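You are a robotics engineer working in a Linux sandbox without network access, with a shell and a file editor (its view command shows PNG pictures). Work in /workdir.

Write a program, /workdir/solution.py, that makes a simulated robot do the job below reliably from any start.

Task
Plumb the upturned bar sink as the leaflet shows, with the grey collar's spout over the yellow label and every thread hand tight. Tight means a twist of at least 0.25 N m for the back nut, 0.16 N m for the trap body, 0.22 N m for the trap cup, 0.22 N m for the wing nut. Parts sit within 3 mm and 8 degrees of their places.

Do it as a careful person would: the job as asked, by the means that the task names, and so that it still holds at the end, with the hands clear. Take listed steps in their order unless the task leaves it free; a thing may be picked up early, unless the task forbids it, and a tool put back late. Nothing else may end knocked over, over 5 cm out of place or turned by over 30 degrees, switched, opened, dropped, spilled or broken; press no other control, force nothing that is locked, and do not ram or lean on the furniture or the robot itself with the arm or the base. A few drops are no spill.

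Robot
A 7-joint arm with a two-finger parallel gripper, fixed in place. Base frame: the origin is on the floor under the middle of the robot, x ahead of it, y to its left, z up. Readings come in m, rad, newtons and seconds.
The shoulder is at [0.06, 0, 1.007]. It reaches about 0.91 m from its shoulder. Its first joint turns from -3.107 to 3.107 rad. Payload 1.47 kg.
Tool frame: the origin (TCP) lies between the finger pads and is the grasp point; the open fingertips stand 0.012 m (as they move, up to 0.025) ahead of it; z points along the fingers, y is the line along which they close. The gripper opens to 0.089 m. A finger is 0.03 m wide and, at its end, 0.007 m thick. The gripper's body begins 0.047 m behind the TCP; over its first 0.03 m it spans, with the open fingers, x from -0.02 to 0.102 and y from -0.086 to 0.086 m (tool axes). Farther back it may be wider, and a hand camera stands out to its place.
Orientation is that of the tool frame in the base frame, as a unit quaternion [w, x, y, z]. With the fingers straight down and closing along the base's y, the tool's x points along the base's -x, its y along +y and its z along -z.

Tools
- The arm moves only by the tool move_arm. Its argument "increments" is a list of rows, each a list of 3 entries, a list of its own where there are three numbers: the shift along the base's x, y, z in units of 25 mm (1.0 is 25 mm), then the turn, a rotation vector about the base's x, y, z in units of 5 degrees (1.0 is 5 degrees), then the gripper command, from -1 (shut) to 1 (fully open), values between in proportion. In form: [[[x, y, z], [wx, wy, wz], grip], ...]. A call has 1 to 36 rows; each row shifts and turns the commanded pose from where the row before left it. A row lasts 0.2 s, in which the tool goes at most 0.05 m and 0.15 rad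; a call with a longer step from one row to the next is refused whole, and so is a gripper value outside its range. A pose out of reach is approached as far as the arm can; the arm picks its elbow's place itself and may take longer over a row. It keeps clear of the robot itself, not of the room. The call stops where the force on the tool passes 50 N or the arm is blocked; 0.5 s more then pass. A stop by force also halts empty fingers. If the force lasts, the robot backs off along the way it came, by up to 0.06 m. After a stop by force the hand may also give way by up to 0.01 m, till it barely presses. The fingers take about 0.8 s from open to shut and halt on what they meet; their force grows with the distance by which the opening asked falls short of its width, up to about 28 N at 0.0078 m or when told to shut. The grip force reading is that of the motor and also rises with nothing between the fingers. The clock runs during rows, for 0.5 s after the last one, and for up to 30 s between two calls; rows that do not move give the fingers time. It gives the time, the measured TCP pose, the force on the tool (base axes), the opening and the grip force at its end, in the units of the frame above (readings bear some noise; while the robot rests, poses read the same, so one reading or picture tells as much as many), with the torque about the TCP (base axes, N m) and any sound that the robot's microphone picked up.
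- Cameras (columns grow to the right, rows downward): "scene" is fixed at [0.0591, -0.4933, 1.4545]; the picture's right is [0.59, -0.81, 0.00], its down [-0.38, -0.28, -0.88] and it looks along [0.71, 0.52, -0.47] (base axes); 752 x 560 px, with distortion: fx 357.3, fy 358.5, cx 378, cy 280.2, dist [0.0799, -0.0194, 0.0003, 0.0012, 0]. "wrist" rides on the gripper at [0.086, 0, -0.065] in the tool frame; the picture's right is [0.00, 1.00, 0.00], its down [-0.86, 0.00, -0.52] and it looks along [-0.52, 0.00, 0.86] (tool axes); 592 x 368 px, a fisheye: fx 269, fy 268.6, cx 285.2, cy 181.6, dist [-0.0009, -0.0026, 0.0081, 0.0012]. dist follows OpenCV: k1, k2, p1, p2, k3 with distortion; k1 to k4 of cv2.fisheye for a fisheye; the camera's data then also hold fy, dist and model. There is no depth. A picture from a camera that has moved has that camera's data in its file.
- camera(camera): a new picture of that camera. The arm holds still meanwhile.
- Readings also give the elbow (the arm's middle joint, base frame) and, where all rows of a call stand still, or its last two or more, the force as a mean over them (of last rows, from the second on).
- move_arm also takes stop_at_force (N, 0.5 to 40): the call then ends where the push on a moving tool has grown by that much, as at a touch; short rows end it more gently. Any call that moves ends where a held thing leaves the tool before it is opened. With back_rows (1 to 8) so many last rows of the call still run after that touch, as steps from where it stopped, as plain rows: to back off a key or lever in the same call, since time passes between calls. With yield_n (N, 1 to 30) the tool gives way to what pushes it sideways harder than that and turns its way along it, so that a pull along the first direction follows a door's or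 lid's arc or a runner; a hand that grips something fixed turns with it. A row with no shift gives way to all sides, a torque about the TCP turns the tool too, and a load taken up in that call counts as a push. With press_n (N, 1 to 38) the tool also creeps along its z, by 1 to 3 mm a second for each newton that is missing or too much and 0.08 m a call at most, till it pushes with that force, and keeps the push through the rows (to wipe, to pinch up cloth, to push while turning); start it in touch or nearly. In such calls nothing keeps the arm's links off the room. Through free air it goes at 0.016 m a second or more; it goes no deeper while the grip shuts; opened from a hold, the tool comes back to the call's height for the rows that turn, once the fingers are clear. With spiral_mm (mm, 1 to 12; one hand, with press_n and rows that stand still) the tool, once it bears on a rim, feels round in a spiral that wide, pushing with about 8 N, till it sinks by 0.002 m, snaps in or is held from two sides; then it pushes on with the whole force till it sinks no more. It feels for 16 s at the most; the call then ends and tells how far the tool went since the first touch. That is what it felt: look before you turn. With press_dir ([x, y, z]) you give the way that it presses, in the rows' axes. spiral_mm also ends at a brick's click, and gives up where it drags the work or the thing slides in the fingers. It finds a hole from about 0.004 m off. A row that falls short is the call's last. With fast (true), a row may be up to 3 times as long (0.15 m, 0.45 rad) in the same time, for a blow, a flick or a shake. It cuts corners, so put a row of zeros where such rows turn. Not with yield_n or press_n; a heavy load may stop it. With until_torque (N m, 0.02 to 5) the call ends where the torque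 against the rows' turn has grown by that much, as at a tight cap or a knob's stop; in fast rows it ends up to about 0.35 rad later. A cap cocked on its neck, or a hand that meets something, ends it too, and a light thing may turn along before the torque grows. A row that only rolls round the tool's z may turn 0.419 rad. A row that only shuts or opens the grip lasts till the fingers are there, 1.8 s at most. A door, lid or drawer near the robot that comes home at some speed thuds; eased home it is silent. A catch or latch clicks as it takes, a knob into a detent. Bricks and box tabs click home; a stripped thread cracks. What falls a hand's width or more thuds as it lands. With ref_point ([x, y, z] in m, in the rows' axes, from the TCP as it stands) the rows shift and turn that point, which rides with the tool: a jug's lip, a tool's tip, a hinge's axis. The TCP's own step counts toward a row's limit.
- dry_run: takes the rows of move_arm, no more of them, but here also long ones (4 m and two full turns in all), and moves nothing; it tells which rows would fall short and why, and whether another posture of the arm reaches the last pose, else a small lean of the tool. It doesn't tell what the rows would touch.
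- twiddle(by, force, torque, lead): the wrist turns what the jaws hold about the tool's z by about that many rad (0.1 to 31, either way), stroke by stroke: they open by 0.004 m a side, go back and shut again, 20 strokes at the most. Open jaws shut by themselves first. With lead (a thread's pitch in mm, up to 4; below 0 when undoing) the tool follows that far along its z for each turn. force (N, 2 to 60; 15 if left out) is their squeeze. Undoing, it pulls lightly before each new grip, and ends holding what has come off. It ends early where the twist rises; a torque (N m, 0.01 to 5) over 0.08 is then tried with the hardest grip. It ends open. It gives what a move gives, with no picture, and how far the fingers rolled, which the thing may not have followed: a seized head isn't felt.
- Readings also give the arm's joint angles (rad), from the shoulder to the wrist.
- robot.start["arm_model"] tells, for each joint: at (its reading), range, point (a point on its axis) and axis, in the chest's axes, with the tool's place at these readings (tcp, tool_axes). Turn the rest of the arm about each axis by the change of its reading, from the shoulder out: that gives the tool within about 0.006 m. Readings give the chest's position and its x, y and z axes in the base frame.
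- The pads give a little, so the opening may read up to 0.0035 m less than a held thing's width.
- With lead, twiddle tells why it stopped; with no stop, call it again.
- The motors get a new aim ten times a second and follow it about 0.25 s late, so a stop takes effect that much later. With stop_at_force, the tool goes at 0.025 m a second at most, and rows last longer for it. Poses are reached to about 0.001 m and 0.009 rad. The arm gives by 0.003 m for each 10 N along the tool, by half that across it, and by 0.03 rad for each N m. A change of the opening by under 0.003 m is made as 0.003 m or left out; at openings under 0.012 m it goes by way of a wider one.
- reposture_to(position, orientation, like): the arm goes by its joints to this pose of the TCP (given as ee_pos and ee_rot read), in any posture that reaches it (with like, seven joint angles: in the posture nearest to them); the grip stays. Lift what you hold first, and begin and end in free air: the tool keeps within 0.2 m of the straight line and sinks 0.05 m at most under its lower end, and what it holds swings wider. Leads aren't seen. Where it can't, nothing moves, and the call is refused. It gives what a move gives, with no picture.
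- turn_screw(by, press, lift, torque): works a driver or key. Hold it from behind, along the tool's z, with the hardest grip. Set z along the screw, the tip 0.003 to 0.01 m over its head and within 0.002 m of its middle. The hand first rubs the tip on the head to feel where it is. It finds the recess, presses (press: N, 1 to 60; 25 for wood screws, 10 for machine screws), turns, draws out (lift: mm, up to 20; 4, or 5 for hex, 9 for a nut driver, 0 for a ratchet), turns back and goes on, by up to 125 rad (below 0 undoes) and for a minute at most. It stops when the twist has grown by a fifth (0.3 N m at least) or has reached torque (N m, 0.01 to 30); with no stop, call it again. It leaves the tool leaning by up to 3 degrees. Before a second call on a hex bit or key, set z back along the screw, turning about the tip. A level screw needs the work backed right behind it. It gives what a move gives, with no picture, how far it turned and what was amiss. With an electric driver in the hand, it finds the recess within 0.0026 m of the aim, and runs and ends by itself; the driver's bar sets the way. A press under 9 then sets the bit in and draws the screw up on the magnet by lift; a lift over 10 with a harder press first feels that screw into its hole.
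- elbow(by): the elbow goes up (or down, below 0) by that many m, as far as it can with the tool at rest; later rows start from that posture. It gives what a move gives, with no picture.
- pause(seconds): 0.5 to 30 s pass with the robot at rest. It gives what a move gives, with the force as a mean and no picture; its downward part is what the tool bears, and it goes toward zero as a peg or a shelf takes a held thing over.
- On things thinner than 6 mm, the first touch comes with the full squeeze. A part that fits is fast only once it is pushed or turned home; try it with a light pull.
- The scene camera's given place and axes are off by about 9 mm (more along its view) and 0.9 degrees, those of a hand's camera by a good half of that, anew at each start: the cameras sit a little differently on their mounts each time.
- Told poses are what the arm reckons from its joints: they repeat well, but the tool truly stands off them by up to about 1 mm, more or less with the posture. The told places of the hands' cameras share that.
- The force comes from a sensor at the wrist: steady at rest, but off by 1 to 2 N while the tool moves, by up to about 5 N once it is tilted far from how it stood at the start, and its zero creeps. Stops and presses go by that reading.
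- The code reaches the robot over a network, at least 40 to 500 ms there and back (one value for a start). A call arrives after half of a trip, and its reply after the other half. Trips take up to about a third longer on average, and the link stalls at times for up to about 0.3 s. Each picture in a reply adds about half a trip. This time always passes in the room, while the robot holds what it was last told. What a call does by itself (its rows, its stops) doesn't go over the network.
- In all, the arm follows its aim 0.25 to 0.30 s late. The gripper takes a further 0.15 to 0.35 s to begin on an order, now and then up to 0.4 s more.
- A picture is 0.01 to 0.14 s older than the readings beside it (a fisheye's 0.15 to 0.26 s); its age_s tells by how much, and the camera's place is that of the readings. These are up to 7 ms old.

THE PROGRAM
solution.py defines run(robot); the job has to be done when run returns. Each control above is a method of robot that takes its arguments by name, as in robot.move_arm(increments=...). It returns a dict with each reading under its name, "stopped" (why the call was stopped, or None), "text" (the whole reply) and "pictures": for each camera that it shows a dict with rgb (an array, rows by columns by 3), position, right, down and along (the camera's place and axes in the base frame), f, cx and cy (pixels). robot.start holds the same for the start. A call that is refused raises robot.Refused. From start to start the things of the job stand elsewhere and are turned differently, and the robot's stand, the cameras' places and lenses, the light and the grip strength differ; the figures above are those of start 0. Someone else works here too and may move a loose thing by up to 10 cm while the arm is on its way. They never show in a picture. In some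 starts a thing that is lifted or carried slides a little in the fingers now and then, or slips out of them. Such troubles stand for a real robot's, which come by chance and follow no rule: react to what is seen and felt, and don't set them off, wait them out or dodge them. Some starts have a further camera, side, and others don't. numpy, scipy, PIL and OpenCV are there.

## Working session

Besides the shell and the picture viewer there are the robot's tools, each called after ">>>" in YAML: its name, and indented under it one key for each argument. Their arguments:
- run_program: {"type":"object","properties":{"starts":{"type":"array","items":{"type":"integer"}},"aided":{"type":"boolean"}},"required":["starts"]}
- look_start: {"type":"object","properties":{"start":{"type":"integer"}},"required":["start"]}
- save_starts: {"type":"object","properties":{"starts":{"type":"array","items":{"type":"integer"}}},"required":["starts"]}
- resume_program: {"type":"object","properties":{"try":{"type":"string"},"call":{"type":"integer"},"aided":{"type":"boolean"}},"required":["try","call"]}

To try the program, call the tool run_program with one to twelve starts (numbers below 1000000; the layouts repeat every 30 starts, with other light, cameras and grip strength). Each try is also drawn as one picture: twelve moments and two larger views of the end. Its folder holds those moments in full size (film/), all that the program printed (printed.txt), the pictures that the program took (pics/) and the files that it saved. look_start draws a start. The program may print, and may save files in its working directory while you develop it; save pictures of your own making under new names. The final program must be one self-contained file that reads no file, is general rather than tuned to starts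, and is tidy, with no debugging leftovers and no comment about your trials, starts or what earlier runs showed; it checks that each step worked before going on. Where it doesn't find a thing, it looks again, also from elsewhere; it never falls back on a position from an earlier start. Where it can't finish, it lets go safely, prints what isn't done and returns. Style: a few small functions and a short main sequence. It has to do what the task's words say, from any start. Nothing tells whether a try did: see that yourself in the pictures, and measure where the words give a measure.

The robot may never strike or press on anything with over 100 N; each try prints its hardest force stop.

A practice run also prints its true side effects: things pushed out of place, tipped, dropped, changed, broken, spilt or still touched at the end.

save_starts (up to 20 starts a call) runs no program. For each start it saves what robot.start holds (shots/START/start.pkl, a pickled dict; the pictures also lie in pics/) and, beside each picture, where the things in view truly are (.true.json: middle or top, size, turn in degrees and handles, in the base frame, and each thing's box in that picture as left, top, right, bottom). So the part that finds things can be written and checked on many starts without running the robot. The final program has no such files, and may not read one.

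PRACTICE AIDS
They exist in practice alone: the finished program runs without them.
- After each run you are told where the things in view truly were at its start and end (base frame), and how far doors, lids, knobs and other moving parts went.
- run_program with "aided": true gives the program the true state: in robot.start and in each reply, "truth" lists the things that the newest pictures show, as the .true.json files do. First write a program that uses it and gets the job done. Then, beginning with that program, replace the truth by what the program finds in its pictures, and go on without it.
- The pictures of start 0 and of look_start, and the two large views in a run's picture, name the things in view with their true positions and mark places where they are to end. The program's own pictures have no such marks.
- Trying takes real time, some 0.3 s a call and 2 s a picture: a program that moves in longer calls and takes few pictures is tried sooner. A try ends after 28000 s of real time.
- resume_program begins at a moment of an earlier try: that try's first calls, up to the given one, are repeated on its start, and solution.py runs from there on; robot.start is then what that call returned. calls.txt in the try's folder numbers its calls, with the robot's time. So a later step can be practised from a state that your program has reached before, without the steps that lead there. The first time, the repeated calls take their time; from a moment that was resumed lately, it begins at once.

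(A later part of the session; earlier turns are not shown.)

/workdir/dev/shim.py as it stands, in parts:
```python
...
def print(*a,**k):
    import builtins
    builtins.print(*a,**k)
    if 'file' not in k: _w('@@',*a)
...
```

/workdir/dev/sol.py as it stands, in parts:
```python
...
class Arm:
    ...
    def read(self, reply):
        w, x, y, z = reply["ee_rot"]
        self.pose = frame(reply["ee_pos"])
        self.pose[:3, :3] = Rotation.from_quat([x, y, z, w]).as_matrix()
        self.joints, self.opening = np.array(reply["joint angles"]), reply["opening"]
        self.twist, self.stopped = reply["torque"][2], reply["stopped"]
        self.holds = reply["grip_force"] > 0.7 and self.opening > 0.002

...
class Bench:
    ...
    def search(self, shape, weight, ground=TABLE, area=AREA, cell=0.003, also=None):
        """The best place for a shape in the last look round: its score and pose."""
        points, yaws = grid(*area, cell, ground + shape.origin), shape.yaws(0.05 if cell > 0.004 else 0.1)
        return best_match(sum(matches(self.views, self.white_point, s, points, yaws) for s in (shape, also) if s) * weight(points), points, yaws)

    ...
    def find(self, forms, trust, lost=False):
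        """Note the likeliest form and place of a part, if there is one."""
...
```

>>> run_program:
  starts: [253,254,255,256,257,258,259,260]
  aided: true

```text
start 253: the program ran to its end; ended at 1709 s after 955 calls; force stops 0; side effects: none; picture: runs/046_start253/film.png
truly, at the start (base frame, m): bar sink middle [0.495, 0.162, 0.818], turned -7.0 degrees; black gasket middle [0.516, 0.444, 0.758], turned -102.0 degrees; overflow collar middle [0.721, 0.333, 0.749], turned 113.0 degrees; black gasket middle [0.5, 0.369, 0.758], turned -102.0 degrees; dip tube middle [0.519, -0.238, 0.777], turned -22.0 degrees; red seal middle [0.59, 0.428, 0.758], turned -102.0 degrees; blue washer middle [0.574, 0.354, 0.758], turned -102.0 degrees; clamp disc middle [0.705, -0.193, 0.744], turned 42.0 degrees; back nut middle [0.503, 0.574, 0.746], turned 108.0 degrees; trap body middle [0.552, -0.14, 0.765], turned 14.0 degrees; trap cup middle [0.721, -0.026, 0.768], turned -16.0 degrees; wing nut middle [0.373, -0.08, 0.75], turned 27.0 degrees; seal rest middle [0.545, 0.399, 0.748], turned -102.0 degrees
truly, at the end (base frame, m): bar sink middle [0.494, 0.161, 0.818], turned -7.0 degrees; black gasket middle [0.459, 0.166, 0.865], turned -127.0 degrees; overflow collar middle [0.446, 0.167, 0.854], turned -8.0 degrees; black gasket middle [0.46, 0.166, 0.842], turned -117.0 degrees; dip tube middle [0.413, 0.146, 0.877], turned 35.0 degrees; red seal middle [0.458, 0.166, 0.943], turned -117.0 degrees; clamp disc middle [0.603, 0.148, 0.752], turned 52.0 degrees; back nut middle [0.459, 0.166, 0.874], turned 11.0 degrees; trap body middle [0.459, 0.181, 0.92], turned 2.0 degrees; trap cup middle [0.721, -0.026, 0.768], turned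 -16.0 degrees; wing nut middle [0.603, 0.148, 0.767], turned 8.0 degrees; seal rest middle [0.545, 0.399, 0.748], turned -102.0 degrees
overflow collar: INJECTED DROP 2/9 at [0.673 0.153 0.845]
dip tube: INJECTED DROP 5/5 at [0.413 0.147 1.101]
dip tube: it is not on its post
dip tube: it is not where it was seen
dip tube: it is not where it was seen
dip tube: the sink is not where it was seen
dip tube: it is not on its post
dip tube: it is not on its post
dip tube: it is not on its post
Not done: dip tube, trap cup

start 254: the program ran to its end; ended at 1873 s after 1020 calls; force stops 0; side effects: none; picture: runs/046_start254/film.png
truly, at the start (base frame, m): bar sink middle [0.46, 0.238, 0.818], turned -86.0 degrees; black gasket middle [0.388, 0.559, 0.758], turned -87.0 degrees; overflow collar middle [0.709, 0.523, 0.749], turned -28.0 degrees; black gasket middle [0.391, 0.484, 0.758], turned -87.0 degrees; dip tube middle [0.541, -0.162, 0.777], turned -19.0 degrees; red seal middle [0.464, 0.563, 0.758], turned -87.0 degrees; blue washer middle [0.467, 0.487, 0.758], turned -87.0 degrees; clamp disc middle [0.465, -0.041, 0.744], turned 72.0 degrees; back nut middle [0.581, 0.498, 0.746], turned -122.0 degrees; trap body middle [0.631, -0.062, 0.765], turned 104.0 degrees; trap cup middle [0.343, -0.014, 0.768], turned 170.0 degrees; wing nut middle [0.646, 0.188, 0.75], turned 145.0 degrees; seal rest middle [0.427, 0.523, 0.748], turned -87.0 degrees
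truly, at the end (base frame, m): bar sink middle [0.46, 0.238, 0.818], turned -86.0 degrees; black gasket middle [0.457, 0.273, 0.865], turned -105.0 degrees; overflow collar middle [0.457, 0.286, 0.854], turned -87.0 degrees; black gasket middle [0.458, 0.273, 0.842], turned 178.0 degrees; dip tube middle [0.458, 0.272, 0.944], turned 26.0 degrees; red seal middle [0.456, 0.273, 0.942], turned -114.0 degrees; clamp disc middle [0.467, 0.128, 0.752], turned -9.0 degrees; back nut middle [0.457, 0.273, 0.874], turned 164.0 degrees; trap body middle [0.473, 0.274, 0.919], turned -86.0 degrees; trap cup middle [0.457, 0.273, 0.973], turned 107.0 degrees; wing nut middle [0.467, 0.128, 0.767], turned 115.0 degrees
blue washer: INJECTED DROP 6/7 at [0.468 0.18  0.943]
wing nut: INJECTED DROP 3/3 at [0.468 0.129 0.911]
lower black gasket: INJECTED DROP 1/3 at [0.382 0.419 0.908]
lower black gasket: it is not where it was seen
lower black gasket: it is not where it was seen
upper black gasket: INJECTED DROP 3/4 at [0.422 0.306 0.965]
trap cup: INJECTED DROP 1/4 at [0.361 0.051 0.898]
All parts are fitted.

start 255: the program ran to its end; ended at 2300 s after 1192 calls; force stops 0; side effects: trap cup on the floor; picture: runs/046_start255/film.png
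truly, at the start (base frame, m): bar sink middle [0.513, 0.097, 0.818], turned -93.0 degrees; black gasket middle [0.506, 0.398, 0.758], turned -91.0 degrees; overflow collar middle [0.751, 0.256, 0.749], turned -171.0 degrees; black gasket middle [0.504, 0.322, 0.758], turned -91.0 degrees; dip tube middle [0.684, 0.032, 0.777], turned -122.0 degrees; red seal middle [0.582, 0.397, 0.758], turned -91.0 degrees; blue washer middle [0.58, 0.321, 0.758], turned -91.0 degrees; clamp disc middle [0.73, 0.165, 0.744], turned -34.0 degrees; back nut middle [0.732, 0.426, 0.746], turned 62.0 degrees; trap body middle [0.559, -0.365, 0.765], turned -19.0 degrees; trap cup middle [0.66, -0.162, 0.768], turned 65.0 degrees; wing nut middle [0.715, -0.048, 0.75], turned -75.0 degrees; seal rest middle [0.543, 0.359, 0.748], turned -91.0 degrees
truly, at the end (base frame, m): bar sink middle [0.512, 0.097, 0.818], turned -93.0 degrees; black gasket middle [0.514, 0.132, 0.865], turned -119.0 degrees; overflow collar middle [0.513, 0.145, 0.854], turned -90.0 degrees; black gasket middle [0.514, 0.132, 0.842], turned -114.0 degrees; dip tube middle [0.514, 0.132, 0.944], turned -110.0 degrees; red seal middle [0.513, 0.133, 0.943], turned -115.0 degrees; blue washer middle [0.506, -0.013, 0.746], turned 87.0 degrees; clamp disc middle [0.507, -0.012, 0.752], turned -139.0 degrees; back nut middle [0.513, 0.132, 0.874], turned -18.0 degrees; trap body middle [0.529, 0.134, 0.92], turned -81.0 degrees; trap cup middle [-2.724, 2.543, 0.029], turned -31.0 degrees; wing nut middle [0.506, -0.013, 0.767], turned -80.0 degrees; seal rest middle [0.543, 0.359, 0.748], turned -91.0 degrees
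wing nut: INJECTED DROP 4/7 at [ 0.596 -0.028  0.889]
overflow collar: INJECTED DROP 1/2 at [0.727 0.202 0.839]
trap body: INJECTED DROP 5/5 at [ 0.619 -0.307  0.881]
trap cup: INJECTED DROP 5/5 at [0.465 0.118 1.104]
trap cup: it is not on its place
trap cup: it is not on its place
trap cup: it is not on its place
trap cup: it is not on its place
trap cup: it is not on its place
trap cup: it is not on its place
trap cup: it is not on its place
Not done: trap cup

start 256: the program ran to its end; ended at 1661 s after 938 calls; force stops 0; side effects: trap seal is still touched; picture: runs/046_start256/film.png
truly, at the start (base frame, m): bar sink middle [0.492, 0.126, 0.818], turned -78.0 degrees; black gasket middle [0.498, 0.465, 0.758], turned -103.0 degrees; overflow collar middle [0.709, 0.185, 0.749], turned -65.0 degrees; black gasket middle [0.481, 0.391, 0.758], turned -103.0 degrees; dip tube middle [0.75, 0.078, 0.777], turned 85.0 degrees; red seal middle [0.572, 0.448, 0.758], turned -103.0 degrees; blue washer middle [0.555, 0.373, 0.758], turned -103.0 degrees; clamp disc middle [0.545, -0.182, 0.744], turned -126.0 degrees; back nut middle [0.728, 0.445, 0.746], turned -134.0 degrees; trap body middle [0.438, -0.261, 0.765], turned 166.0 degrees; trap cup middle [0.659, -0.209, 0.768], turned 89.0 degrees; wing nut middle [0.682, -0.031, 0.75], turned 129.0 degrees
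truly, at the end (base frame, m): bar sink middle [0.492, 0.126, 0.818], turned -79.0 degrees; black gasket middle [0.485, 0.161, 0.865], turned -120.0 degrees; overflow collar middle [0.482, 0.174, 0.854], turned -80.0 degrees; black gasket middle [0.486, 0.16, 0.842], turned -114.0 degrees; dip tube middle [0.75, 0.078, 0.777], turned 85.0 degrees; red seal middle [0.127, 0.038, 0.142], turned 111.0 degrees; clamp disc middle [0.514, 0.018, 0.752], turned 177.0 degrees; back nut middle [0.485, 0.161, 0.874], turned 150.0 degrees; trap body middle [0.499, 0.168, 0.92], turned -63.0 degrees; trap cup middle [0.659, -0.209, 0.768], turned 89.0 degrees; wing nut middle [0.514, 0.018, 0.767], turned -63.0 degrees; seal rest middle [0.526, 0.419, 0.748], turned -103.0 degrees
overflow collar: INJECTED DROP 2/4 at [0.589 0.189 0.936]
trap body: a move was stopped (the held thing left the tool; the commanded pose is now the measured one)
trap body: INJECTED DROP 2/3 at [0.452 0.064 1.006]
red seal: a move was stopped (the held thing left the tool; the commanded pose is now the measured one)
red seal: it is not on its post
red seal: it is not on its post
red seal: it is not on its post
red seal: it is not on its post
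red seal: it is not on its post
red seal: it is not on its post
red seal: it is not on its post
Not done: red seal, dip tube, trap cup

start 257: the program ran to its end; ended at 2262 s after 1197 calls; force stops 0; side effects: none; picture: runs/046_start257/film.png
truly, at the start (base frame, m): bar sink middle [0.52, 0.091, 0.818], turned -180.0 degrees; black gasket middle [0.338, 0.356, 0.758], turned -87.0 degrees; overflow collar middle [0.407, 0.508, 0.749], turned -159.0 degrees; black gasket middle [0.342, 0.28, 0.758], turned -87.0 degrees; dip tube middle [0.544, -0.208, 0.777], turned 106.0 degrees; red seal middle [0.414, 0.36, 0.758], turned -87.0 degrees; blue washer middle [0.418, 0.284, 0.758], turned -87.0 degrees; clamp disc middle [0.354, -0.148, 0.744], turned 142.0 degrees; back nut middle [0.619, 0.477, 0.746], turned -169.0 degrees; trap body middle [0.699, -0.187, 0.765], turned -106.0 degrees; trap cup middle [0.499, -0.1, 0.768], turned -21.0 degrees; wing nut middle [0.421, -0.149, 0.75], turned 157.0 degrees; seal rest middle [0.378, 0.32, 0.748], turned -87.0 degrees
truly, at the end (base frame, m): bar sink middle [0.52, 0.091, 0.818], turned -180.0 degrees; black gasket middle [0.554, 0.092, 0.842], turned -166.0 degrees; overflow collar middle [0.57, 0.091, 0.854], turned 179.0 degrees; black gasket middle [0.555, 0.091, 0.865], turned 151.0 degrees; dip tube middle [0.556, 0.091, 0.944], turned -79.0 degrees; red seal middle [0.555, 0.091, 0.942], turned -133.0 degrees; blue washer middle [0.41, 0.092, 0.746], turned -4.0 degrees; clamp disc middle [0.409, 0.091, 0.752], turned 105.0 degrees; back nut middle [0.555, 0.091, 0.874], turned 89.0 degrees; trap body middle [0.556, 0.076, 0.919], turned -175.0 degrees; trap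 cup middle [0.555, 0.091, 0.973], turned -14.0 degrees; wing nut middle [0.41, 0.091, 0.767], turned -153.0 degrees; waste leaflet middle [0.858, 0.173, 0.873], turned -108.0 degrees
clamp disc: a move was stopped (the held thing left the tool; the commanded pose is now the measured one)
clamp disc: INJECTED DROP 8/9 at [0.406 0.075 0.908]
clamp disc: it is not on its post
clamp disc: it cannot be made out
clamp disc: it is not where it was seen
wing nut: INJECTED DROP 1/4 at [ 0.419 -0.089  0.869]
lower black gasket: a move was stopped (the held thing left the tool; the commanded pose is now the measured one)
upper black gasket: a move was stopped (the held thing left the tool; the commanded pose is now the measured one)
back nut: a move was stopped (the held thing left the tool; the commanded pose is now the measured one)
back nut: INJECTED DROP 1/4 at [0.599 0.291 0.863]
dip tube: INJECTED DROP 1/4 at [ 0.534 -0.135  0.919]
All parts are fitted.

start 258: the program ran to its end; ended at 1460 s after 634 calls; force stops 0; side effects: none; picture: runs/046_start258/film.png
truly, at the start (base frame, m): bar sink middle [0.561, 0.159, 0.818], turned -90.0 degrees; black gasket middle [0.5, 0.438, 0.758], turned -90.0 degrees; overflow collar middle [0.664, 0.488, 0.749], turned -102.0 degrees; black gasket middle [0.5, 0.362, 0.758], turned -90.0 degrees; dip tube middle [0.813, -0.215, 0.777], turned 74.0 degrees; red seal middle [0.576, 0.438, 0.758], turned -90.0 degrees; clamp disc middle [0.752, 0.096, 0.744], turned -160.0 degrees; back nut middle [0.812, 0.415, 0.746], turned -77.0 degrees; trap body middle [0.589, -0.072, 0.765], turned -125.0 degrees; trap cup middle [0.678, -0.276, 0.768], turned 18.0 degrees; wing nut middle [0.763, -0.125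, 0.75], turned -83.0 degrees
truly, at the end (base frame, m): bar sink middle [0.561, 0.159, 0.818], turned -90.0 degrees; black gasket middle [0.5, 0.438, 0.758], turned -90.0 degrees; overflow collar middle [0.664, 0.488, 0.749], turned -102.0 degrees; black gasket middle [0.5, 0.362, 0.758], turned -90.0 degrees; dip tube middle [0.813, -0.215, 0.777], turned 74.0 degrees; red seal middle [0.576, 0.438, 0.758], turned -90.0 degrees; clamp disc middle [0.562, 0.05, 0.752], turned 148.0 degrees; back nut middle [0.812, 0.415, 0.746], turned -77.0 degrees; trap body middle [0.588, -0.074, 0.765], turned -123.0 degrees; trap cup middle [0.678, -0.276, 0.768], turned 18.0 degrees; wing nut middle [0.613, -0.027, 0.76], turned 0.0 degrees; waste leaflet middle [0.908, 0.06, 0.873], turned -86.0 degrees; seal rest middle [0.538, 0.4, 0.748], turned -90.0 degrees
wing nut: INJECTED DROP 5/7 at [ 0.598 -0.008  0.868]
wing nut: its thread does not run to a tight seat
wing nut: its thread does not run to a tight seat
wing nut: its thread does not run to a tight seat
wing nut: its thread does not run to a tight seat
wing nut: its thread does not run to a tight seat
wing nut: its thread does not run to a tight seat
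wing nut: its thread does not run to a tight seat
Not done: wing nut, lower black gasket, overflow collar, upper black gasket, back nut, trap body, red seal, dip tube, trap cup

start 259: the program ran to its end; ended at 1131 s after 616 calls; force stops 0; side effects: none; picture: runs/046_start259/film.png
truly, at the start (base frame, m): bar sink middle [0.556, 0.165, 0.818], turned 3.0 degrees; black gasket middle [0.543, 0.462, 0.758], turned -103.0 degrees; overflow collar middle [0.748, 0.383, 0.749], turned 107.0 degrees; black gasket middle [0.526, 0.388, 0.758], turned -103.0 degrees; dip tube middle [0.473, -0.053, 0.777], turned -123.0 degrees; red seal middle [0.617, 0.445, 0.758], turned -103.0 degrees; blue washer middle [0.6, 0.371, 0.758], turned -103.0 degrees; clamp disc middle [0.675, -0.066, 0.744], turned 127.0 degrees; back nut middle [0.553, 0.577, 0.746], turned -157.0 degrees; trap body middle [0.448, -0.159, 0.765], turned -151.0 degrees; trap cup middle [0.76, -0.086, 0.768], turned -109.0 degrees; wing nut middle [0.734, -0.208, 0.75], turned 2.0 degrees; seal rest middle [0.572, 0.417, 0.748], turned -103.0 degrees
truly, at the end (base frame, m): bar sink middle [0.556, 0.165, 0.818], turned 3.0 degrees; black gasket middle [0.543, 0.462, 0.758], turned -103.0 degrees; overflow collar middle [0.748, 0.383, 0.749], turned 107.0 degrees; black gasket middle [0.526, 0.388, 0.758], turned -103.0 degrees; dip tube middle [0.473, -0.053, 0.777], turned -123.0 degrees; red seal middle [0.617, 0.445, 0.758], turned -103.0 degrees; blue washer middle [0.666, 0.171, 0.746], turned 151.0 degrees; clamp disc middle [0.637, 0.212, 0.748], turned -72.0 degrees; back nut middle [0.553, 0.577, 0.746], turned -157.0 degrees; trap body middle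 [0.448, -0.159, 0.765], turned -151.0 degrees; trap cup middle [0.76, -0.086, 0.768], turned -109.0 degrees; wing nut middle [0.734, -0.208, 0.75], turned 2.0 degrees; seal rest middle [0.572, 0.417, 0.748], turned -103.0 degrees; waste leaflet middle [0.949, 0.097, 0.873], turned -97.0 degrees
blue washer: INJECTED DROP 1/3 at [0.622 0.305 0.902]
clamp disc: the hand did not get through (stopped in row 2: the held thing left the tool; the commanded pose is now the measured one)
clamp disc: it is not on its post
clamp disc: it is not on its post
clamp disc: it is not on its post
clamp disc: it is not on its post
clamp disc: it is not on its post
clamp disc: it is not on its post
clamp disc: it is not on its post
Not done: clamp disc, wing nut, lower black gasket, overflow collar, upper black gasket, back nut, trap body, red seal, dip tube, trap cup

start 260: the program ran to its end; ended at 2274 s after 882 calls; force stops 0; side effects: trap body on the floor; picture: runs/046_start260/film.png
truly, at the start (base frame, m): bar sink middle [0.511, 0.205, 0.818], turned -97.0 degrees; black gasket middle [0.464, 0.503, 0.758], turned -89.0 degrees; overflow collar middle [0.724, 0.416, 0.749], turned -27.0 degrees; black gasket middle [0.465, 0.427, 0.758], turned -89.0 degrees; dip tube middle [0.657, -0.031, 0.777], turned -168.0 degrees; red seal middle [0.54, 0.504, 0.758], turned -89.0 degrees; blue washer middle [0.541, 0.428, 0.758], turned -89.0 degrees; clamp disc middle [0.494, -0.187, 0.744], turned 118.0 degrees; back nut middle [0.639, 0.642, 0.746], turned 68.0 degrees; trap body middle [0.509, -0.04, 0.765], turned -11.0 degrees; trap cup middle [0.723, 0.174, 0.768], turned 79.0 degrees; wing nut middle [0.7, -0.088, 0.75], turned 8.0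 degrees
truly, at the end (base frame, m): bar sink middle [0.51, 0.205, 0.818], turned -97.0 degrees; black gasket middle [0.513, 0.24, 0.865], turned -110.0 degrees; overflow collar middle [0.517, 0.253, 0.854], turned -98.0 degrees; black gasket middle [0.514, 0.241, 0.842], turned -109.0 degrees; dip tube middle [0.657, -0.031, 0.777], turned -168.0 degrees; red seal middle [0.54, 0.504, 0.758], turned -89.0 degrees; clamp disc middle [0.498, 0.096, 0.752], turned 43.0 degrees; back nut middle [0.514, 0.24, 0.874], turned 113.0 degrees; trap body middle [0.924, 0.081, 0.025], turned 162.0 degrees; trap cup middle [0.724, 0.172, 0.768], turned 79.0 degrees; wing nut middle [0.497, 0.096, 0.767], turned -74.0 degrees; seal rest middle [0.503, 0.466, 0.748], turned -89.0 degrees
blue washer: INJECTED DROP 7/7 at [0.498 0.096 0.906]
overflow collar: INJECTED DROP 4/6 at [0.705 0.196 0.893]
trap body: INJECTED DROP 5/5 at [0.465 0.227 1.046]
trap body: the sink is not where it was seen
trap body: the sink is not where it was seen
trap body: the sink is not where it was seen
trap body: the sink is not where it was seen
trap body: the sink is not where it was seen
trap body: the sink is not where it was seen
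trap body: the sink is not where it was seen
Not done: trap body, red seal, dip tube, trap cup
```

```bash
cd /workdir/dev; cat show.py; cat off.py; grep -n "@@\|## survey dip\|## locate dip" ../runs/046_start253/log.txt | cut -c1-190 | tail -n +3 | head -40
```

```text
# show.py RUN size n1 n2 ... : wrist pictures by call number (centre crop if size<368)
from off import *
M={m['n']:m for m in meta(sys.argv[1])}; ims=[]; k=float(sys.argv[2])
for n in sys.argv[3:]:
    m=M[int(n)]; im=Image.open(m['file']).convert('RGB')
    if k>1: w=592/k/2;h=368/k/2; im=im.crop((296-w,190-h,296+w,190+h)).resize((592,368),Image.BICUBIC)
    ImageDraw.Draw(im).text((3,3),n+' '+m['who'],fill='yellow'); ims.append(im)
save(ims,min(len(ims),3 if len(ims)!=4 else 2))
# offline access to the pictures of a run
import sys,glob,json,pickle,os
sys.path.insert(0,'/workdir/dev')
from sol import *
import sol
from PIL import Image,ImageDraw
sol.note=lambda *a,**k:None
def pic(f):
    d=json.load(open(f[:-3]+'json')); d['rgb']=np.array(Image.open(f).convert('RGB')); return d
def pics(run): return [f for f in sorted(glob.glob(f'/workdir/runs/{run}/pics/*_wrist.png'),key=lambda f:int(os.path.basename(f).split('_')[0])) if '/000_' not in f]
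def project(view,points):
    seen,l=carry(inv(view.pose),points),view.picture
    r=np.hypot(seen[...,0],seen[...,1])+1e-9; a=np.arctan2(r,seen[...,2]); s=a*np.polyval([*l['dist'][::-1],1.0],a**2)/r
    return np.c_[l['f']*s*seen[...,0]+l['cx'],l['fy']*s*seen[...,1]+l['cy']]
def draw(view,outs,crop=None,k=3,text='',size=200):
    px=[project(view,view.pose[:3,3]+view.rays(o[view.facing(o)])[0]) for o in outs]
    if crop is None:
        c=(px[0].min(0)+px[0].max(0))/2; crop=(int(c[0]-size/2),int(c[1]-size/2),int(c[0]+size/2),int(c[1]+size/2))
    m=Image.fromarray(view.picture['rgb']).crop(crop); m=m.resize((int(m.width*k),int(m.height*k)),Image.BICUBIC); d=ImageDraw.Draw(m)
    for p,c in zip(px,('red','lime','cyan','yellow')):
        for x,y in (p+0.5-crop[:2])*k: d.ellipse((x-1,y-1,x+1,y+1),fill=c)
    d.text((3,3),text,fill='yellow'); return m
def save(ims,cols,out='/tmp/a.png'):
    w=max(m.width for m in ims);h=max(m.height for m in ims)
    W=Image.new('RGB',(w*cols,h*((len(ims)+cols-1)//cols)))
    for i,m in enumerate(ims): W.paste(m,(w*(i%cols),h*(i//cols)))
    W.save(out)
def meta(run):
    M=pickle.load(open(f'/workdir/runs/{run}/meta.pkl','rb')); F=pics(run)[-len(M):] if len(pics(run))>=len(M) else None
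    assert F, (run,len(M),len(pics(run)))
    for m,f in zip(M,F): m['file']=f
    return M
def view(m): return View(pic(m['file']),m['mount'].copy())
def origin(t):
    c=np.array(t['centre'],float); y=np.radians(t['yaw']); u=np.array([np.cos(y),np.sin(y),0]); v=np.array([-u[1],u[0],0])
    if t['name']=='bar sink': return frame(c-0.035*u-(0,0,0.078),y)
    if t['name']=='overflow collar': return frame(c+0.014*u-(0,0,0.009),y+np.pi)
    if t['name']=='trap body': return frame(c-0.016*u-0.037*v+(0,0,0.003),y+np.pi/2) if t['tilt']>45 else frame(c-0.016*v-(0,0,0.037),y+np.pi)
    return frame(c-(0,0,t['size'][2]/2),y)
def true(m,name,near=None):
    c=[t for t in m['truth'] if t['name'] in name]
    if not c: return None,None
    t=min(c,key=lambda t:norm(np.array(t['centre'])-near) if near is not None else 0); return origin(t),t
def part_of(held):
    name,lying,_=held
    return LYING_BODY if lying else BODY if name=='trap body' else next(p for p in SEARCH_ORDER if p.name==name)
428:## survey dip tube score=0.49 form=0 at [ 0.522 -0.233  0.74 ] yaw 0.0 ERR [3.  5.  0.5] 22.0 tilt 0
841:## locate dip tube score=0.31 share=0.8 slant=0.0 form=0 all=[[0.31, 0.8], [0.37, 0.22]] at [ 0.5191 -0.2362  0.74  ] yaw 0.0 ERR [0.1 1.8 0.5] 22.0 tilt 0
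860:@@ dip tube: INJECTED DROP 5/5 at [0.413 0.147 1.101]
883:## survey dip tube score=0.21 form=1 at [ 0.333 -0.17   0.756] yaw 103.1 ERR [ -80.  -316.   -83.5] 68.1 tilt 0
887:## locate dip tube score=0.1 share=0.24 slant=0.0 form=1 all=[[0.03, 0.14], [0.1, 0.24]] at [ 0.3049 -0.2127  0.756 ] yaw 63.3 ERR [-108.1 -358.7  -83.5] 28.3 tilt 0
888:## survey dip tube score=0.17 form=1 at [ 0.333 -0.14   0.756] yaw 80.2 ERR [ -80.  -286.   -83.5] 45.2 tilt 0
893:## locate dip tube score=0.03 share=0.24 slant=0.0 form=0 all=[[0.03, 0.24], [0.05, 0.18]] at [ 0.3084 -0.1037  0.74  ] yaw 0.0 ERR [-104.6 -249.7  -99.5] -35.0 tilt 0
894:## survey dip tube score=0.12 form=1 at [ 0.333 -0.17   0.756] yaw 103.1 ERR [ -80.  -316.   -83.5] 68.1 tilt 0
899:## locate dip tube score=0.1 share=0.2 slant=0.0 form=1 all=[[0.03, 0.13], [0.1, 0.2]] at [ 0.3047 -0.2122  0.756 ] yaw 66.4 ERR [-108.3 -358.2  -83.5] 31.4 tilt 0
900:## survey dip tube score=0.11 form=1 at [0.4402 0.0584 0.759 ] yaw 171.9 ERR [ 27.2 -87.6 -80.5] 136.9 tilt 0
916:@@ dip tube: it is not on its post
940:## survey dip tube score=0.22 form=1 at [0.333 0.178 0.756] yaw 154.7 ERR [-80.   32.  -83.5] 119.7 tilt 0
944:## locate dip tube score=0.34 share=0.42 slant=0.0 form=1 all=[[0.07, 0.22], [0.34, 0.42]] at [0.3531 0.1684 0.756 ] yaw -96.7 ERR [-59.9  22.4 -83.5] -131.7 tilt 0
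949:## locate dip tube score=0.21 share=0.49 slant=0.0 form=1 all=[[0.16, 0.21], [0.21, 0.49]] at [0.3312 0.2    0.756 ] yaw -96.2 ERR [-81.8  54.  -83.5] -131.2 tilt 0
954:## locate dip tube score=0.3 share=0.29 slant=0.0 form=1 all=[[0.04, 0.1], [0.3, 0.29]] at [0.3586 0.2079 0.756 ] yaw 83.4 ERR [-54.4  61.9 -83.5] 48.4 tilt 0
955:@@ dip tube: it is not where it was seen
979:## survey dip tube score=0.2 form=1 at [ 0.333 -0.203  0.756] yaw 114.6 ERR [ -80.  -349.   -83.5] 79.6 tilt 0
983:## locate dip tube score=0.16 share=0.32 slant=0.0 form=1 all=[[0.1, 0.13], [0.16, 0.32]] at [ 0.3187 -0.2411  0.756 ] yaw -90.0 ERR [ -94.3 -387.1  -83.5] -125.0 tilt 0
984:## survey dip tube score=0.17 form=1 at [0.333 0.13  0.756] yaw 0.0 ERR [-80.  -16.  -83.5] -35.0 tilt 0
989:## locate dip tube score=0.34 share=0.47 slant=0.0 form=1 all=[[0.13, 0.24], [0.34, 0.47]] at [0.3493 0.1303 0.756 ] yaw -96.6 ERR [-63.7 -15.7 -83.5] -131.6 tilt 0
994:## locate dip tube score=0.21 share=0.44 slant=0.0 form=1 all=[[0.16, 0.17], [0.21, 0.44]] at [0.3269 0.1613 0.756 ] yaw -96.3 ERR [-86.1  15.3 -83.5] -131.3 tilt 0
999:## locate dip tube score=0.32 share=0.27 slant=0.0 form=1 all=[[0.04, 0.08], [0.32, 0.27]] at [0.3517 0.1451 0.756 ] yaw -96.3 ERR [-61.3  -0.9 -83.5] -131.3 tilt 0
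1000:@@ dip tube: it is not where it was seen
1024:## survey dip tube score=0.12 form=1 at [ 0.333 -0.14   0.756] yaw 74.5 ERR [ -80.  -286.   -83.5] 39.5 tilt 0
1028:## locate dip tube score=0.02 share=0.34 slant=0.0 form=1 all=[[0.03, 0.17], [0.02, 0.34]] at [ 0.3625 -0.1209  0.756 ] yaw -179.0 ERR [ -50.5 -266.9  -83.5] 146.0 tilt 0
1029:## survey dip tube score=0.12 form=0 at [ 0.36  -0.155  0.74 ] yaw 0.0 ERR [ -53.  -301.   -99.5] -35.0 tilt 0
1036:@@ dip tube: the sink is not where it was seen
1060:## survey dip tube score=0.2 form=1 at [0.333 0.178 0.756] yaw 154.7 ERR [-80.   32.  -83.5] 119.7 tilt 0
1064:## locate dip tube score=0.33 share=0.4 slant=0.0 form=1 all=[[0.08, 0.23], [0.33, 0.4]] at [0.3537 0.1686 0.756 ] yaw -96.6 ERR [-59.3  22.6 -83.5] -131.6 tilt 0
1069:## locate dip tube score=0.21 share=0.25 slant=0.0 form=1 all=[[0.16, 0.23], [0.21, 0.25]] at [0.3627 0.1371 0.756 ] yaw -125.3 ERR [-50.3  -8.9 -83.5] -160.3 tilt 0
1070:## survey dip tube score=0.17 form=1 at [ 0.333 -0.278  0.756] yaw 108.9 ERR [ -80.  -424.   -83.5] 73.9 tilt 0
1075:## locate dip tube score=0.16 share=0.25 slant=0.0 form=1 all=[[0.09, 0.17], [0.16, 0.25]] at [ 0.2905 -0.2808  0.756 ] yaw -126.4 ERR [-122.5 -426.8  -83.5] -161.4 tilt 0
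1076:## survey dip tube score=0.16 form=1 at [0.3983 0.1426 0.856 ] yaw 143.2 ERR [-14.7  -3.4  16.5] 108.2 tilt 0
1077:## survey dip tube score=0.15 form=1 at [ 0.333 -0.248  0.756] yaw 80.2 ERR [ -80.  -394.   -83.5] 45.2 tilt 0
1082:## locate dip tube score=0.05 share=0.4 slant=0.0 form=1 all=[[0.03, 0.23], [0.05, 0.4]] at [ 0.3106 -0.2485  0.756 ] yaw -89.9 ERR [-102.4 -394.5  -83.5] -124.9 tilt 0
1094:@@ dip tube: it is not on its post
1118:## survey dip tube score=0.15 form=1 at [0.333 0.13  0.756] yaw 0.0 ERR [-80.  -16.  -83.5] -35.0 tilt 0
1122:## locate dip tube score=0.33 share=0.44 slant=0.0 form=1 all=[[0.13, 0.14], [0.33, 0.44]] at [0.3485 0.1282 0.756 ] yaw -96.6 ERR [-64.5 -17.8 -83.5] -131.6 tilt 0
1127:## locate dip tube score=0.21 share=0.25 slant=0.0 form=1 all=[[0.14, 0.2], [0.21, 0.25]] at [0.3388 0.1602 0.756 ] yaw -132.1 ERR [-74.2  14.2 -83.5] -167.1 tilt 0
1128:## survey dip tube score=0.13 form=1 at [ 0.336 -0.071  0.756] yaw 74.5 ERR [ -77.  -217.   -83.5] 39.5 tilt 0
```

```bash
cd /workdir/dev; grep -n "@@\|## survey wing\|## locate wing" ../runs/046_start258/log.txt | cut -c1-190 | head -24;  grep -n "@@\|## survey clamp\|## locate clamp" ../runs/046_start259/log.txt | cut -c1-190 | head -16; n=$(grep -n "@@ clamp disc: the hand" ../runs/046_start259/log.txt | cut -d: -f1); sed -n "$((n-9)),$((n))p" ../runs/046_start259/log.txt | cut -c1-200; grep camera ../runs/046_start259/log.txt | tr '\n' ' ' | cut -c1-1500
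```

```text
52:## survey wing nut score=0.49 form=0 at [ 0.765 -0.125  0.74 ] yaw 91.7 ERR [2. 0. 0.] 174.7 tilt 0
161:## locate wing nut score=0.64 share=0.65 slant=0.0 form=0 all=[[0.64, 0.65], [0.47, 0.24]] at [ 0.7633 -0.1256  0.74  ] yaw 97.0 ERR [ 0.3 -0.6  0. ] 180.0 tilt 0
190:## locate wing nut score=0.62 share=0.7 slant=0.0 form=0 all=[[0.62, 0.7], [0.44, 0.29]] at [ 0.6904 -0.1499  0.74  ] yaw 108.4 ERR [0.4 0.1 0. ] -177.6 tilt 0
210:@@ wing nut: INJECTED DROP 5/7 at [ 0.598 -0.008  0.868]
241:## survey wing nut score=0.35 form=0 at [ 0.612 -0.023  0.74 ] yaw 126.1 ERR [ -1.   4. -10.] 126.1 tilt 77
242:## survey wing nut score=0.21 form=0 at [ 0.612 -0.023  0.74 ] yaw 126.1 ERR [ -1.   4. -10.] 126.1 tilt 77
243:## survey wing nut score=0.13 form=0 at [ 0.612 -0.023  0.74 ] yaw 126.1 ERR [ -1.   4. -10.] 126.1 tilt 77
244:## survey wing nut score=0.08 form=0 at [ 0.612 -0.023  0.74 ] yaw 126.1 ERR [ -1.   4. -10.] 126.1 tilt 77
385:@@ wing nut: its thread does not run to a tight seat
421:## survey wing nut score=0.1 form=1 at [0.564 0.319 0.74 ] yaw -130.8 ERR [-49. 346. -10.] -130.8 tilt 77
465:@@ wing nut: its thread does not run to a tight seat
496:## survey wing nut score=0.07 form=1 at [0.5606 0.3022 0.743 ] yaw -96.4 ERR [-52.4 329.2  -7. ] -96.4 tilt 77
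532:@@ wing nut: its thread does not run to a tight seat
563:## survey wing nut score=0.06 form=1 at [0.522 0.31  0.74 ] yaw -119.4 ERR [-91. 337. -10.] -119.4 tilt 77
598:@@ wing nut: its thread does not run to a tight seat
629:## survey wing nut score=0.1 form=1 at [0.561 0.319 0.74 ] yaw -119.4 ERR [-52. 346. -10.] -119.4 tilt 77
673:@@ wing nut: its thread does not run to a tight seat
704:## survey wing nut score=0.07 form=1 at [0.5608 0.3025 0.743 ] yaw -96.4 ERR [-52.2 329.5  -7. ] -96.4 tilt 77
748:@@ wing nut: its thread does not run to a tight seat
779:## survey wing nut score=0.06 form=1 at [0.504 0.31  0.74 ] yaw -50.6 ERR [-109.  337.  -10.] -50.6 tilt 77
815:@@ wing nut: its thread does not run to a tight seat
817:@@ Not done: wing nut, lower black gasket, overflow collar, upper black gasket, back nut, trap body, red seal, dip tube, trap cup
47:## survey clamp disc score=0.81 form=0 at [ 0.678 -0.065  0.74 ] yaw 0.0 ERR [3.  1.  0.5] -127.0 tilt 0
72:@@ blue washer: INJECTED DROP 1/3 at [0.622 0.305 0.902]
102:## survey clamp disc score=1.38 form=0 at [ 0.678 -0.065  0.74 ] yaw 0.0 ERR [3.  1.  0.5] -127.0 tilt 0
186:## locate clamp disc score=0.74 share=0.6 slant=0.0 form=0 all=[[0.74, 0.6]] at [ 0.6763 -0.0655  0.74  ] yaw 0.0 ERR [1.3 0.5 0.5] -127.0 tilt 0
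208:@@ clamp disc: the hand did not get through (stopped in row 2: the held thing left the tool; the commanded pose is now the measured one)
244:## survey clamp disc score=0.25 form=0 at [ 0.585 -0.284  0.74 ] yaw 0.0 ERR [ -52.  -496.    -3.5] 72.0 tilt 180
249:## locate clamp disc score=0.0 share=0.0 slant=0.0 form=0 all=[[0.0, 0.0]] at [ 0.582 -0.302  0.74 ] yaw 0.0 ERR [ -55.  -514.    -3.5] 72.0 tilt 180
250:## survey clamp disc score=0.25 form=0 at [0.6807 0.2663 0.743 ] yaw 0.0 ERR [43.7 54.3 -0.5] 72.0 tilt 180
259:## locate clamp disc score=0.4 share=0.12 slant=0.0 form=0 all=[[0.4, 0.12]] at [0.6834 0.2664 0.743 ] yaw 0.0 ERR [46.4 54.4 -0.5] 72.0 tilt 180
260:## survey clamp disc score=0.25 form=0 at [0.6897 0.0773 0.743 ] yaw 0.0 ERR [  52.7 -134.7   -0.5] 72.0 tilt 180
271:## locate clamp disc score=0.38 share=0.11 slant=0.0 form=0 all=[[0.38, 0.11]] at [0.6934 0.0804 0.743 ] yaw 0.0 ERR [  56.4 -131.6   -0.5] 72.0 tilt 180
272:## survey clamp disc score=0.23 form=0 at [0.6867 0.2093 0.743 ] yaw 0.0 ERR [49.7 -2.7 -0.5] 72.0 tilt 180
283:## locate clamp disc score=0.24 share=0.15 slant=0.0 form=0 all=[[0.24, 0.15]] at [0.685  0.2118 0.743 ] yaw 0.0 ERR [48.  -0.2 -0.5] 72.0 tilt 180
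306:@@ clamp disc: it is not on its post
342:## survey clamp disc score=0.26 form=0 at [ 0.501 -0.404  0.74 ] yaw 0.0 ERR [-136.  -616.    -3.5] 72.0 tilt 180
347:## locate clamp disc score=0.0 share=0.0 slant=0.0 form=0 all=[[0.0, 0.0]] at [ 0.501 -0.399  0.74 ] yaw 0.0 ERR [-136.  -611.    -3.5] 72.0 tilt 180
157 250.7 line_up>sight_post>bring>bring rep [0.6695, 0.0917, 0.8882] y0.00 t0 j0.15 F[-0.9, 0.5, -0.9] T-0.02 o0.0423 g17.6 
158 251.7 line_up>sight_post>bring>bring rep [0.6664, 0.1706, 0.8887] y0.05 t0 j0.24 F[-0.5, 0.2, -0.7] T-0.01 o0.0423 g17.6 
## way sink j=[-0.03, -0.05, 0.04, -0.05, -0.03, 0.1, 0.02] at [0.6656 0.1714 0.8453] yaw 3.2 ERR [144.5   8.3 105.3] 0.2 tilt 0
159 254.1 line_up>sight_post>bring>bring mov [0.665, 0.1714, 0.8448] y0.06 t0 j0.22 F[-0.3, 0.5, -0.6] T0.0 o0.0423 g18.0 
160 line_up>sight_post camera
## track sink share=0.76 at [0.5209 0.1633 0.74  ] yaw 3.1 ERR [-0.2  0.1  0. ] 0.1 tilt 0
## hold clamp disc  at [0.6652 0.1714 0.8185] yaw 3.2 ERR [0.2 0.4 1. ] -133.8 tilt 0
## plan clamp disc share=0.67 shift=[-1.0, 0.08, 2.0] at [0.6642 0.1712 0.8165] yaw 3.2 ERR [-0.8  0.2 -1. ] -133.8 tilt 0
161 255.7 line_up mov [0.6662, 0.1713, 0.8275] y0.05 t0 j0.22 F[-0.4, 0.3, 0.1] T0.0 o0.0329 g0.0 STOP stopped in row 2: the held thing left the tool; the commanded pose is now the measured one
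@@ clamp disc: the hand did not get through (stopped in row 2: the held thing left the tool; the commanded pose is now the measured one)
4 survey camera 7 survey camera 10 survey camera 13 survey camera 16 survey camera 19 survey camera 22 survey camera 25 survey camera 28 survey camera 31 survey camera 34 survey camera 37 survey camera 41 survey camera 47 pick_up>pick_up>hover camera 52 pick_up camera 65 survey camera 68 survey camera 71 survey camera 74 survey camera 77 survey camera 80 survey camera 83 survey camera 89 seek>hover camera 99 pick_up>pick_up>hover camera 108 pick_up camera 115 line_up>sight_post camera 127 look_again>sight_post camera 129 look_again>sight_post camera 138 note camera 146 pick_up>pick_up>hover camera 154 pick_up camera 160 line_up>sight_post camera 169 survey camera 172 survey camera 175 survey camera 178 survey camera 181 survey camera 184 survey camera 187 survey camera 191 seek>hover camera 199 seek>hover camera 209 seek>hover camera 219 seek>hover camera 227 look_again>sight_post camera 229 look_again>sight_post camera 245 survey camera 248 survey camera 251 survey camera 254 survey camera 257 survey camera 260 survey camera 263 survey camera 267 seek>hover camera 275 seek>hover camera 283 seek>hover camera 289 seek>hover camera 295 look_again>sight_post camera 297 look_again>sight_post camera 313 survey camera 316 survey camera 319 survey camera 322 survey camera 325 survey camera 328 survey camera 331 survey camera 335 seek>hover camera 341 seek>hover camera 347 seek>hover camera 355 seek>hover camera 363 look_again>sight_post camera 365 look_again>sight_post camera 380 su
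```

```bash
cd /workdir/dev; python3 show.py 046_start259 1 68 172 80 184 219 227; cp /tmp/a.png /tmp/b.png; grep camera ../runs/046_start253/log.txt | awk '$1>660' | head -14 | tr '\n' ' '; grep camera ../runs/046_start258/log.txt | awk '$1>150' | head -14 | tr '\n' ' '
```

```text
670 look_again>sight_post camera 675 note camera 679 pick_up>pick_up>hover camera 687 pick_up camera 699 survey camera 702 survey camera 705 survey camera 708 survey camera 711 survey camera 714 survey camera 717 survey camera 720 seek>hover camera 724 seek>hover camera 728 seek>hover camera 158 pick_up camera 171 survey camera 174 survey camera 177 survey camera 180 survey camera 183 survey camera 186 survey camera 189 survey camera 192 look_again>sight_post camera 194 look_again>sight_post camera 316 survey camera 319 survey camera 322 survey camera 325 survey camera 
```

View /tmp/b.png

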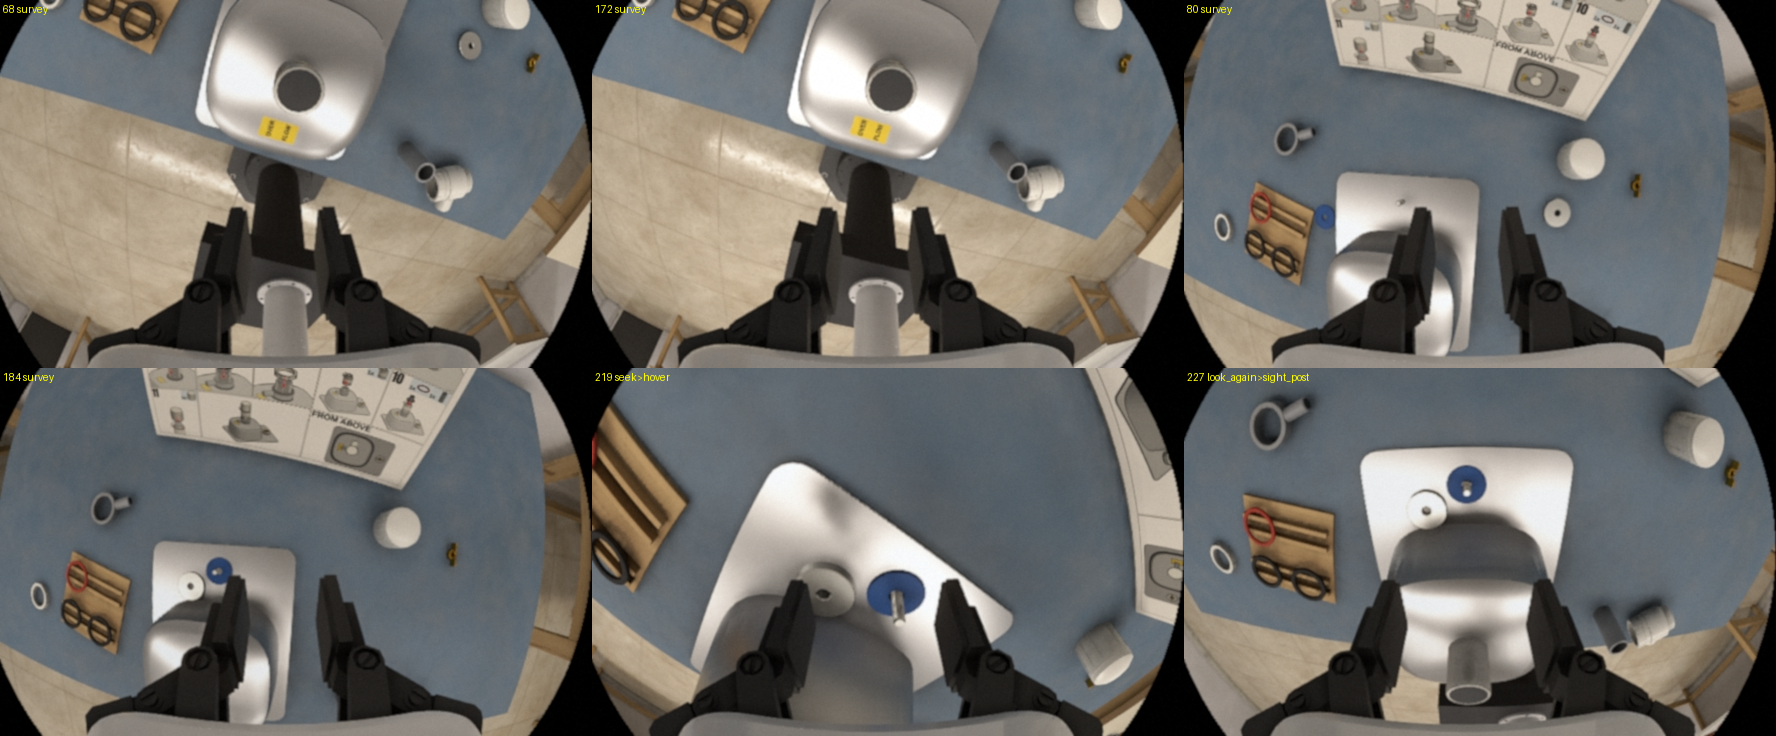

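```bash
cd /workdir/dev; cat > slips.py <<'EOF'
import glob,re,sys
for f in sorted(glob.glob('/workdir/runs/04[2-9]*/log.txt')+glob.glob('/workdir/runs/0[5-9]*/log.txt')):
    L=open(f).read().split('\n')
    for i,l in enumerate(L):
        if l.startswith('@@') and ('left the tool' in l or 'slipped' in l or 'askew' in l):
            j=max(k for k in range(i) if L[k].startswith('## way') and 'low=' in L[k]) if any('low=' in x for x in L[:i]) else i-3
            calls=[x for x in L[j:i] if x[:1].isdigit() and 'camera' not in x]
            k=next((k for k,x in enumerate(calls) if 'left the tool' in x or ' g0.' in x),len(calls)-1)
            c=calls[k]; pos=re.search(r'\[(.*?)\]',c).group(1)
            name=l[3:].split(':')[0]
            nxt=next((x for x in L[i:] if x.startswith('## survey '+name)),'')
            sink=[x for x in L[:i] if x.startswith('## track') or x.startswith('## calib')][-1]
            print(f.split('/')[3],name,'|',c.split()[2][:18],k,'of',len(eval(re.search(r'low=(\[.*?\])',L[j]).group(1))) if 'low=' in L[j] else '?',pos,'| tail',re.search(r'at \[(.*?)\]',sink).group(1)[:14],'|',nxt[nxt.find('score'):][:95])
EOF
python3 slips.py
```

```text
042_start228 clamp disc | line_up>sight_post 1 of 3 0.7481, 0.0967, 0.8278 | tail 0.5606 0.1957  | score=0.78 form=0 at [0.753 0.097 0.74 ] yaw 0.0 ERR [2.  1.  0.5] 162.0 tilt 0
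042_start228 back nut | set_aside>bring>tr 2 of 0 0.805, 0.4132, 0.9779 | tail 0.5601 0.195   | score=0.52 form=0 at [0.81  0.418 0.74 ] yaw 0.0 ERR [-0.  3.  0.] 75.0 tilt 0
042_start228 back nut | set_aside>bring>tr 10 of 0 0.7182, -0.1266, 0.9574 | tail 0.5601 0.195   | score=0.58 form=0 at [ 0.726 -0.071  0.74 ] yaw 0.0 ERR [0. 2. 0.] -10.0 tilt 180
042_start228 red seal | line_up>sight_post 1 of 4 0.5365, 0.3509, 0.9997 | tail 0.5599 0.1951  | score=0.45 form=0 at [0.552 0.367 0.756] yaw 0.0 ERR [-2.  2.  2.] 104.0 tilt 17
042_start228 red seal | line_up>sight_post 1 of 4 0.5463, 0.264, 1.0084 | tail 0.5599 0.1951  | score=0.0 form=0 at [ 0.819 -0.467  0.74 ] yaw 0.0 ERR [ 3499. -1199.   713.] -170.0 tilt 90
042_start237 overflow collar | set_aside>bring>tr 5 of 0 0.7851, 0.4154, 0.9886 | tail 0.5365 0.2364  | score=0.32 form=0 at [0.828 0.385 0.74 ] yaw -148.0 ERR [ 3.4 -0.8  0. ] -2.0 tilt 0
043_start240 overflow collar | line_up>sight_post 1 of 5 0.6715, 0.2761, 0.8359 | tail 0.6653 0.0733  | score=0.47 form=0 at [0.66  0.304 0.74 ] yaw -44.9 ERR [ 1.6 -0.2  0. ] -3.9 tilt 0
043_start242 overflow collar | line_up>sight_post 9 of 9 0.4973, 0.005, 0.9664 | tail 0.4991 0.0552  | score=0.87 form=0 at [ 0.66  -0.149  0.74 ] yaw 103.1 ERR [0.3 1.7 0. ] 2.1 tilt 0
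043_start243 upper black gasket | line_up>sight_post 2 of 5 0.4516, 0.3474, 0.8845 | tail 0.5264 0.1825  | score=0.53 form=0 at [0.405 0.298 0.74 ] yaw 0.0 ERR [-0.  -2.  -2.5] -66.0 tilt 5
043_start244 blue washer | line_up>sight_post 4 of 6 0.5124, 0.0332, 0.8641 | tail 0.5078 0.2344  | score=0.76 form=0 at [0.516 0.037 0.74 ] yaw 0.0 ERR [-1. -1. -2.] -153.0 tilt 6
043_start244 lower black gasket | line_up>sight_post 0 of 4 0.3901, 0.441, 0.8448 | tail 0.5078 0.2382  | score=0.59 form=0 at [0.408 0.427 0.756] yaw 0.0 ERR [ 0.  -0.   0.5] 78.0 tilt 0
043_start244 trap body | line_up>sight_post 2 of 6 0.4928, -0.0106, 0.8702 | tail 0.5079 0.2377  | score=0.67 form=2 at [ 0.504 -0.098  0.768] yaw -130.8 ERR [-24.2  22.8   3. ] 1.2 tilt 90
043_start245 red seal | line_up>sight_post 4 of 6 0.4253, 0.226, 1.0044 | tail 0.4822 0.155   | score=0.48 form=0 at [0.507 0.307 0.74 ] yaw 0.0 ERR [ 0. -1.  0.] 120.0 tilt 180
043_start245 red seal | line_up>sight_post 0 of 4 0.493, 0.3271, 0.8376 | tail 0.4823 0.1553  | score=0.52 form=0 at [0.51  0.316 0.74 ] yaw 0.0 ERR [-1.  0.  0.] 115.0 tilt 180
044_start303 red seal | line_up>sight_post 0 of 5 0.5142, 0.4182, 0.8147 | tail 0.5264 0.1787  | score=0.66 form=0 at [0.507 0.439 0.756] yaw 0.0
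044_start305 lower black gasket | line_up>sight_post 0 of 5 0.3587, 0.4067, 0.8096 | tail 0.4819 0.1541  | score=0.53 form=0 at [0.378 0.394 0.756] yaw 0.0
044_start306 red seal | line_up>sight_post 4 of 6 0.5752, 0.1256, 1.0036 | tail 0.6166 0.0388  | score=0.29 form=0 at [0.6187 0.104  0.84  ] yaw 0.0
045_start250 clamp disc | line_up>sight_post 0 of 7 0.5191, 0.008, 0.8558 | tail 0.5329 0.1924  | score=0.47 form=0 at [0.519 0.007 0.74 ] yaw 0.0 ERR [ 1.  -1.   0.5] -167.0 tilt 0
045_start250 clamp disc | line_up>sight_post 2 of 8 0.4807, 0.0621, 0.8887 | tail 0.5329 0.1924  | score=0.43 form=0 at [0.477 0.055 0.74 ] yaw 0.0 ERR [-1.  -2.  -2.5] 151.0 tilt 5
045_start250 upper black gasket | look_again>sight_p 0 of 0 0.5328, 0.1927, 0.9764 | tail 0.5333 0.1924  | score=0.41 form=0 at [0.426 0.322 0.74 ] yaw 0.0 ERR [ 1.  -1.  -2.5] 102.0 tilt 5
045_start250 red seal | look_again>sight_p 0 of 0 0.5334, 0.1922, 1.0362 | tail 0.534  0.1914  | score=0.56 form=0 at [0.531 0.436 0.74 ] yaw 0.0 ERR [-0. -1.  0.] -91.0 tilt 0
046_start256 trap body | line_up>sight_post 3 of 7 0.4915, -0.0695, 0.8652 | tail 0.4841 0.1598  | score=0.46 form=1 at [ 0.507 -0.095  0.74 ] yaw -90.7 ERR [ 30.6 -15.5   0. ] -156.7 tilt 0
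046_start256 red seal | line_up>sight_post 5 of 6 0.4473, 0.1215, 1.0262 | tail 0.4841 0.1604  | score=0.0 form=0 at [0.783 0.301 0.74 ] yaw 0.0 ERR [656. 263. 600.] -111.0 tilt 0
046_start257 clamp disc | line_up>sight_post 3 of 9 0.3747, -0.0575, 0.8045 | tail 0.5547 0.0915  | score=0.72 form=0 at [ 0.375 -0.062  0.74 ] yaw 0.0 ERR [-1.   0.   0.5] 144.0 tilt 0
046_start257 lower black gasket | look_again>sight_p 0 of 0 0.4097, 0.0905, 0.9702 | tail 0.5544 0.0909  | score=0.28 form=0 at [0.4167 0.1848 0.743 ] yaw 0.0 ERR [-0.3  2.8 -0.5] 162.0 tilt 180
046_start257 upper black gasket | look_again>sight_p 0 of 0 0.5547, 0.0918, 0.9773 | tail 0.5545 0.0916  | score=0.44 form=0 at [0.357 0.193 0.74 ] yaw 0.0 ERR [ 2.   1.  -2.5] -128.0 tilt 5
046_start257 back nut | set_aside>bring>br 1 of 4 0.6111, 0.4472, 0.7872 | tail 0.5545 0.0914  | score=0.61 form=0 at [0.618 0.466 0.74 ] yaw 0.0 ERR [0. 1. 0.] 172.0 tilt 0
046_start259 clamp disc | line_up 5 of 4 0.6662, 0.1713, 0.8275 | tail 0.5209 0.1633  | score=0.25 form=0 at [ 0.585 -0.284  0.74 ] yaw 0.0 ERR [ -52.  -496.    -3.5] 72.0 tilt 180
```

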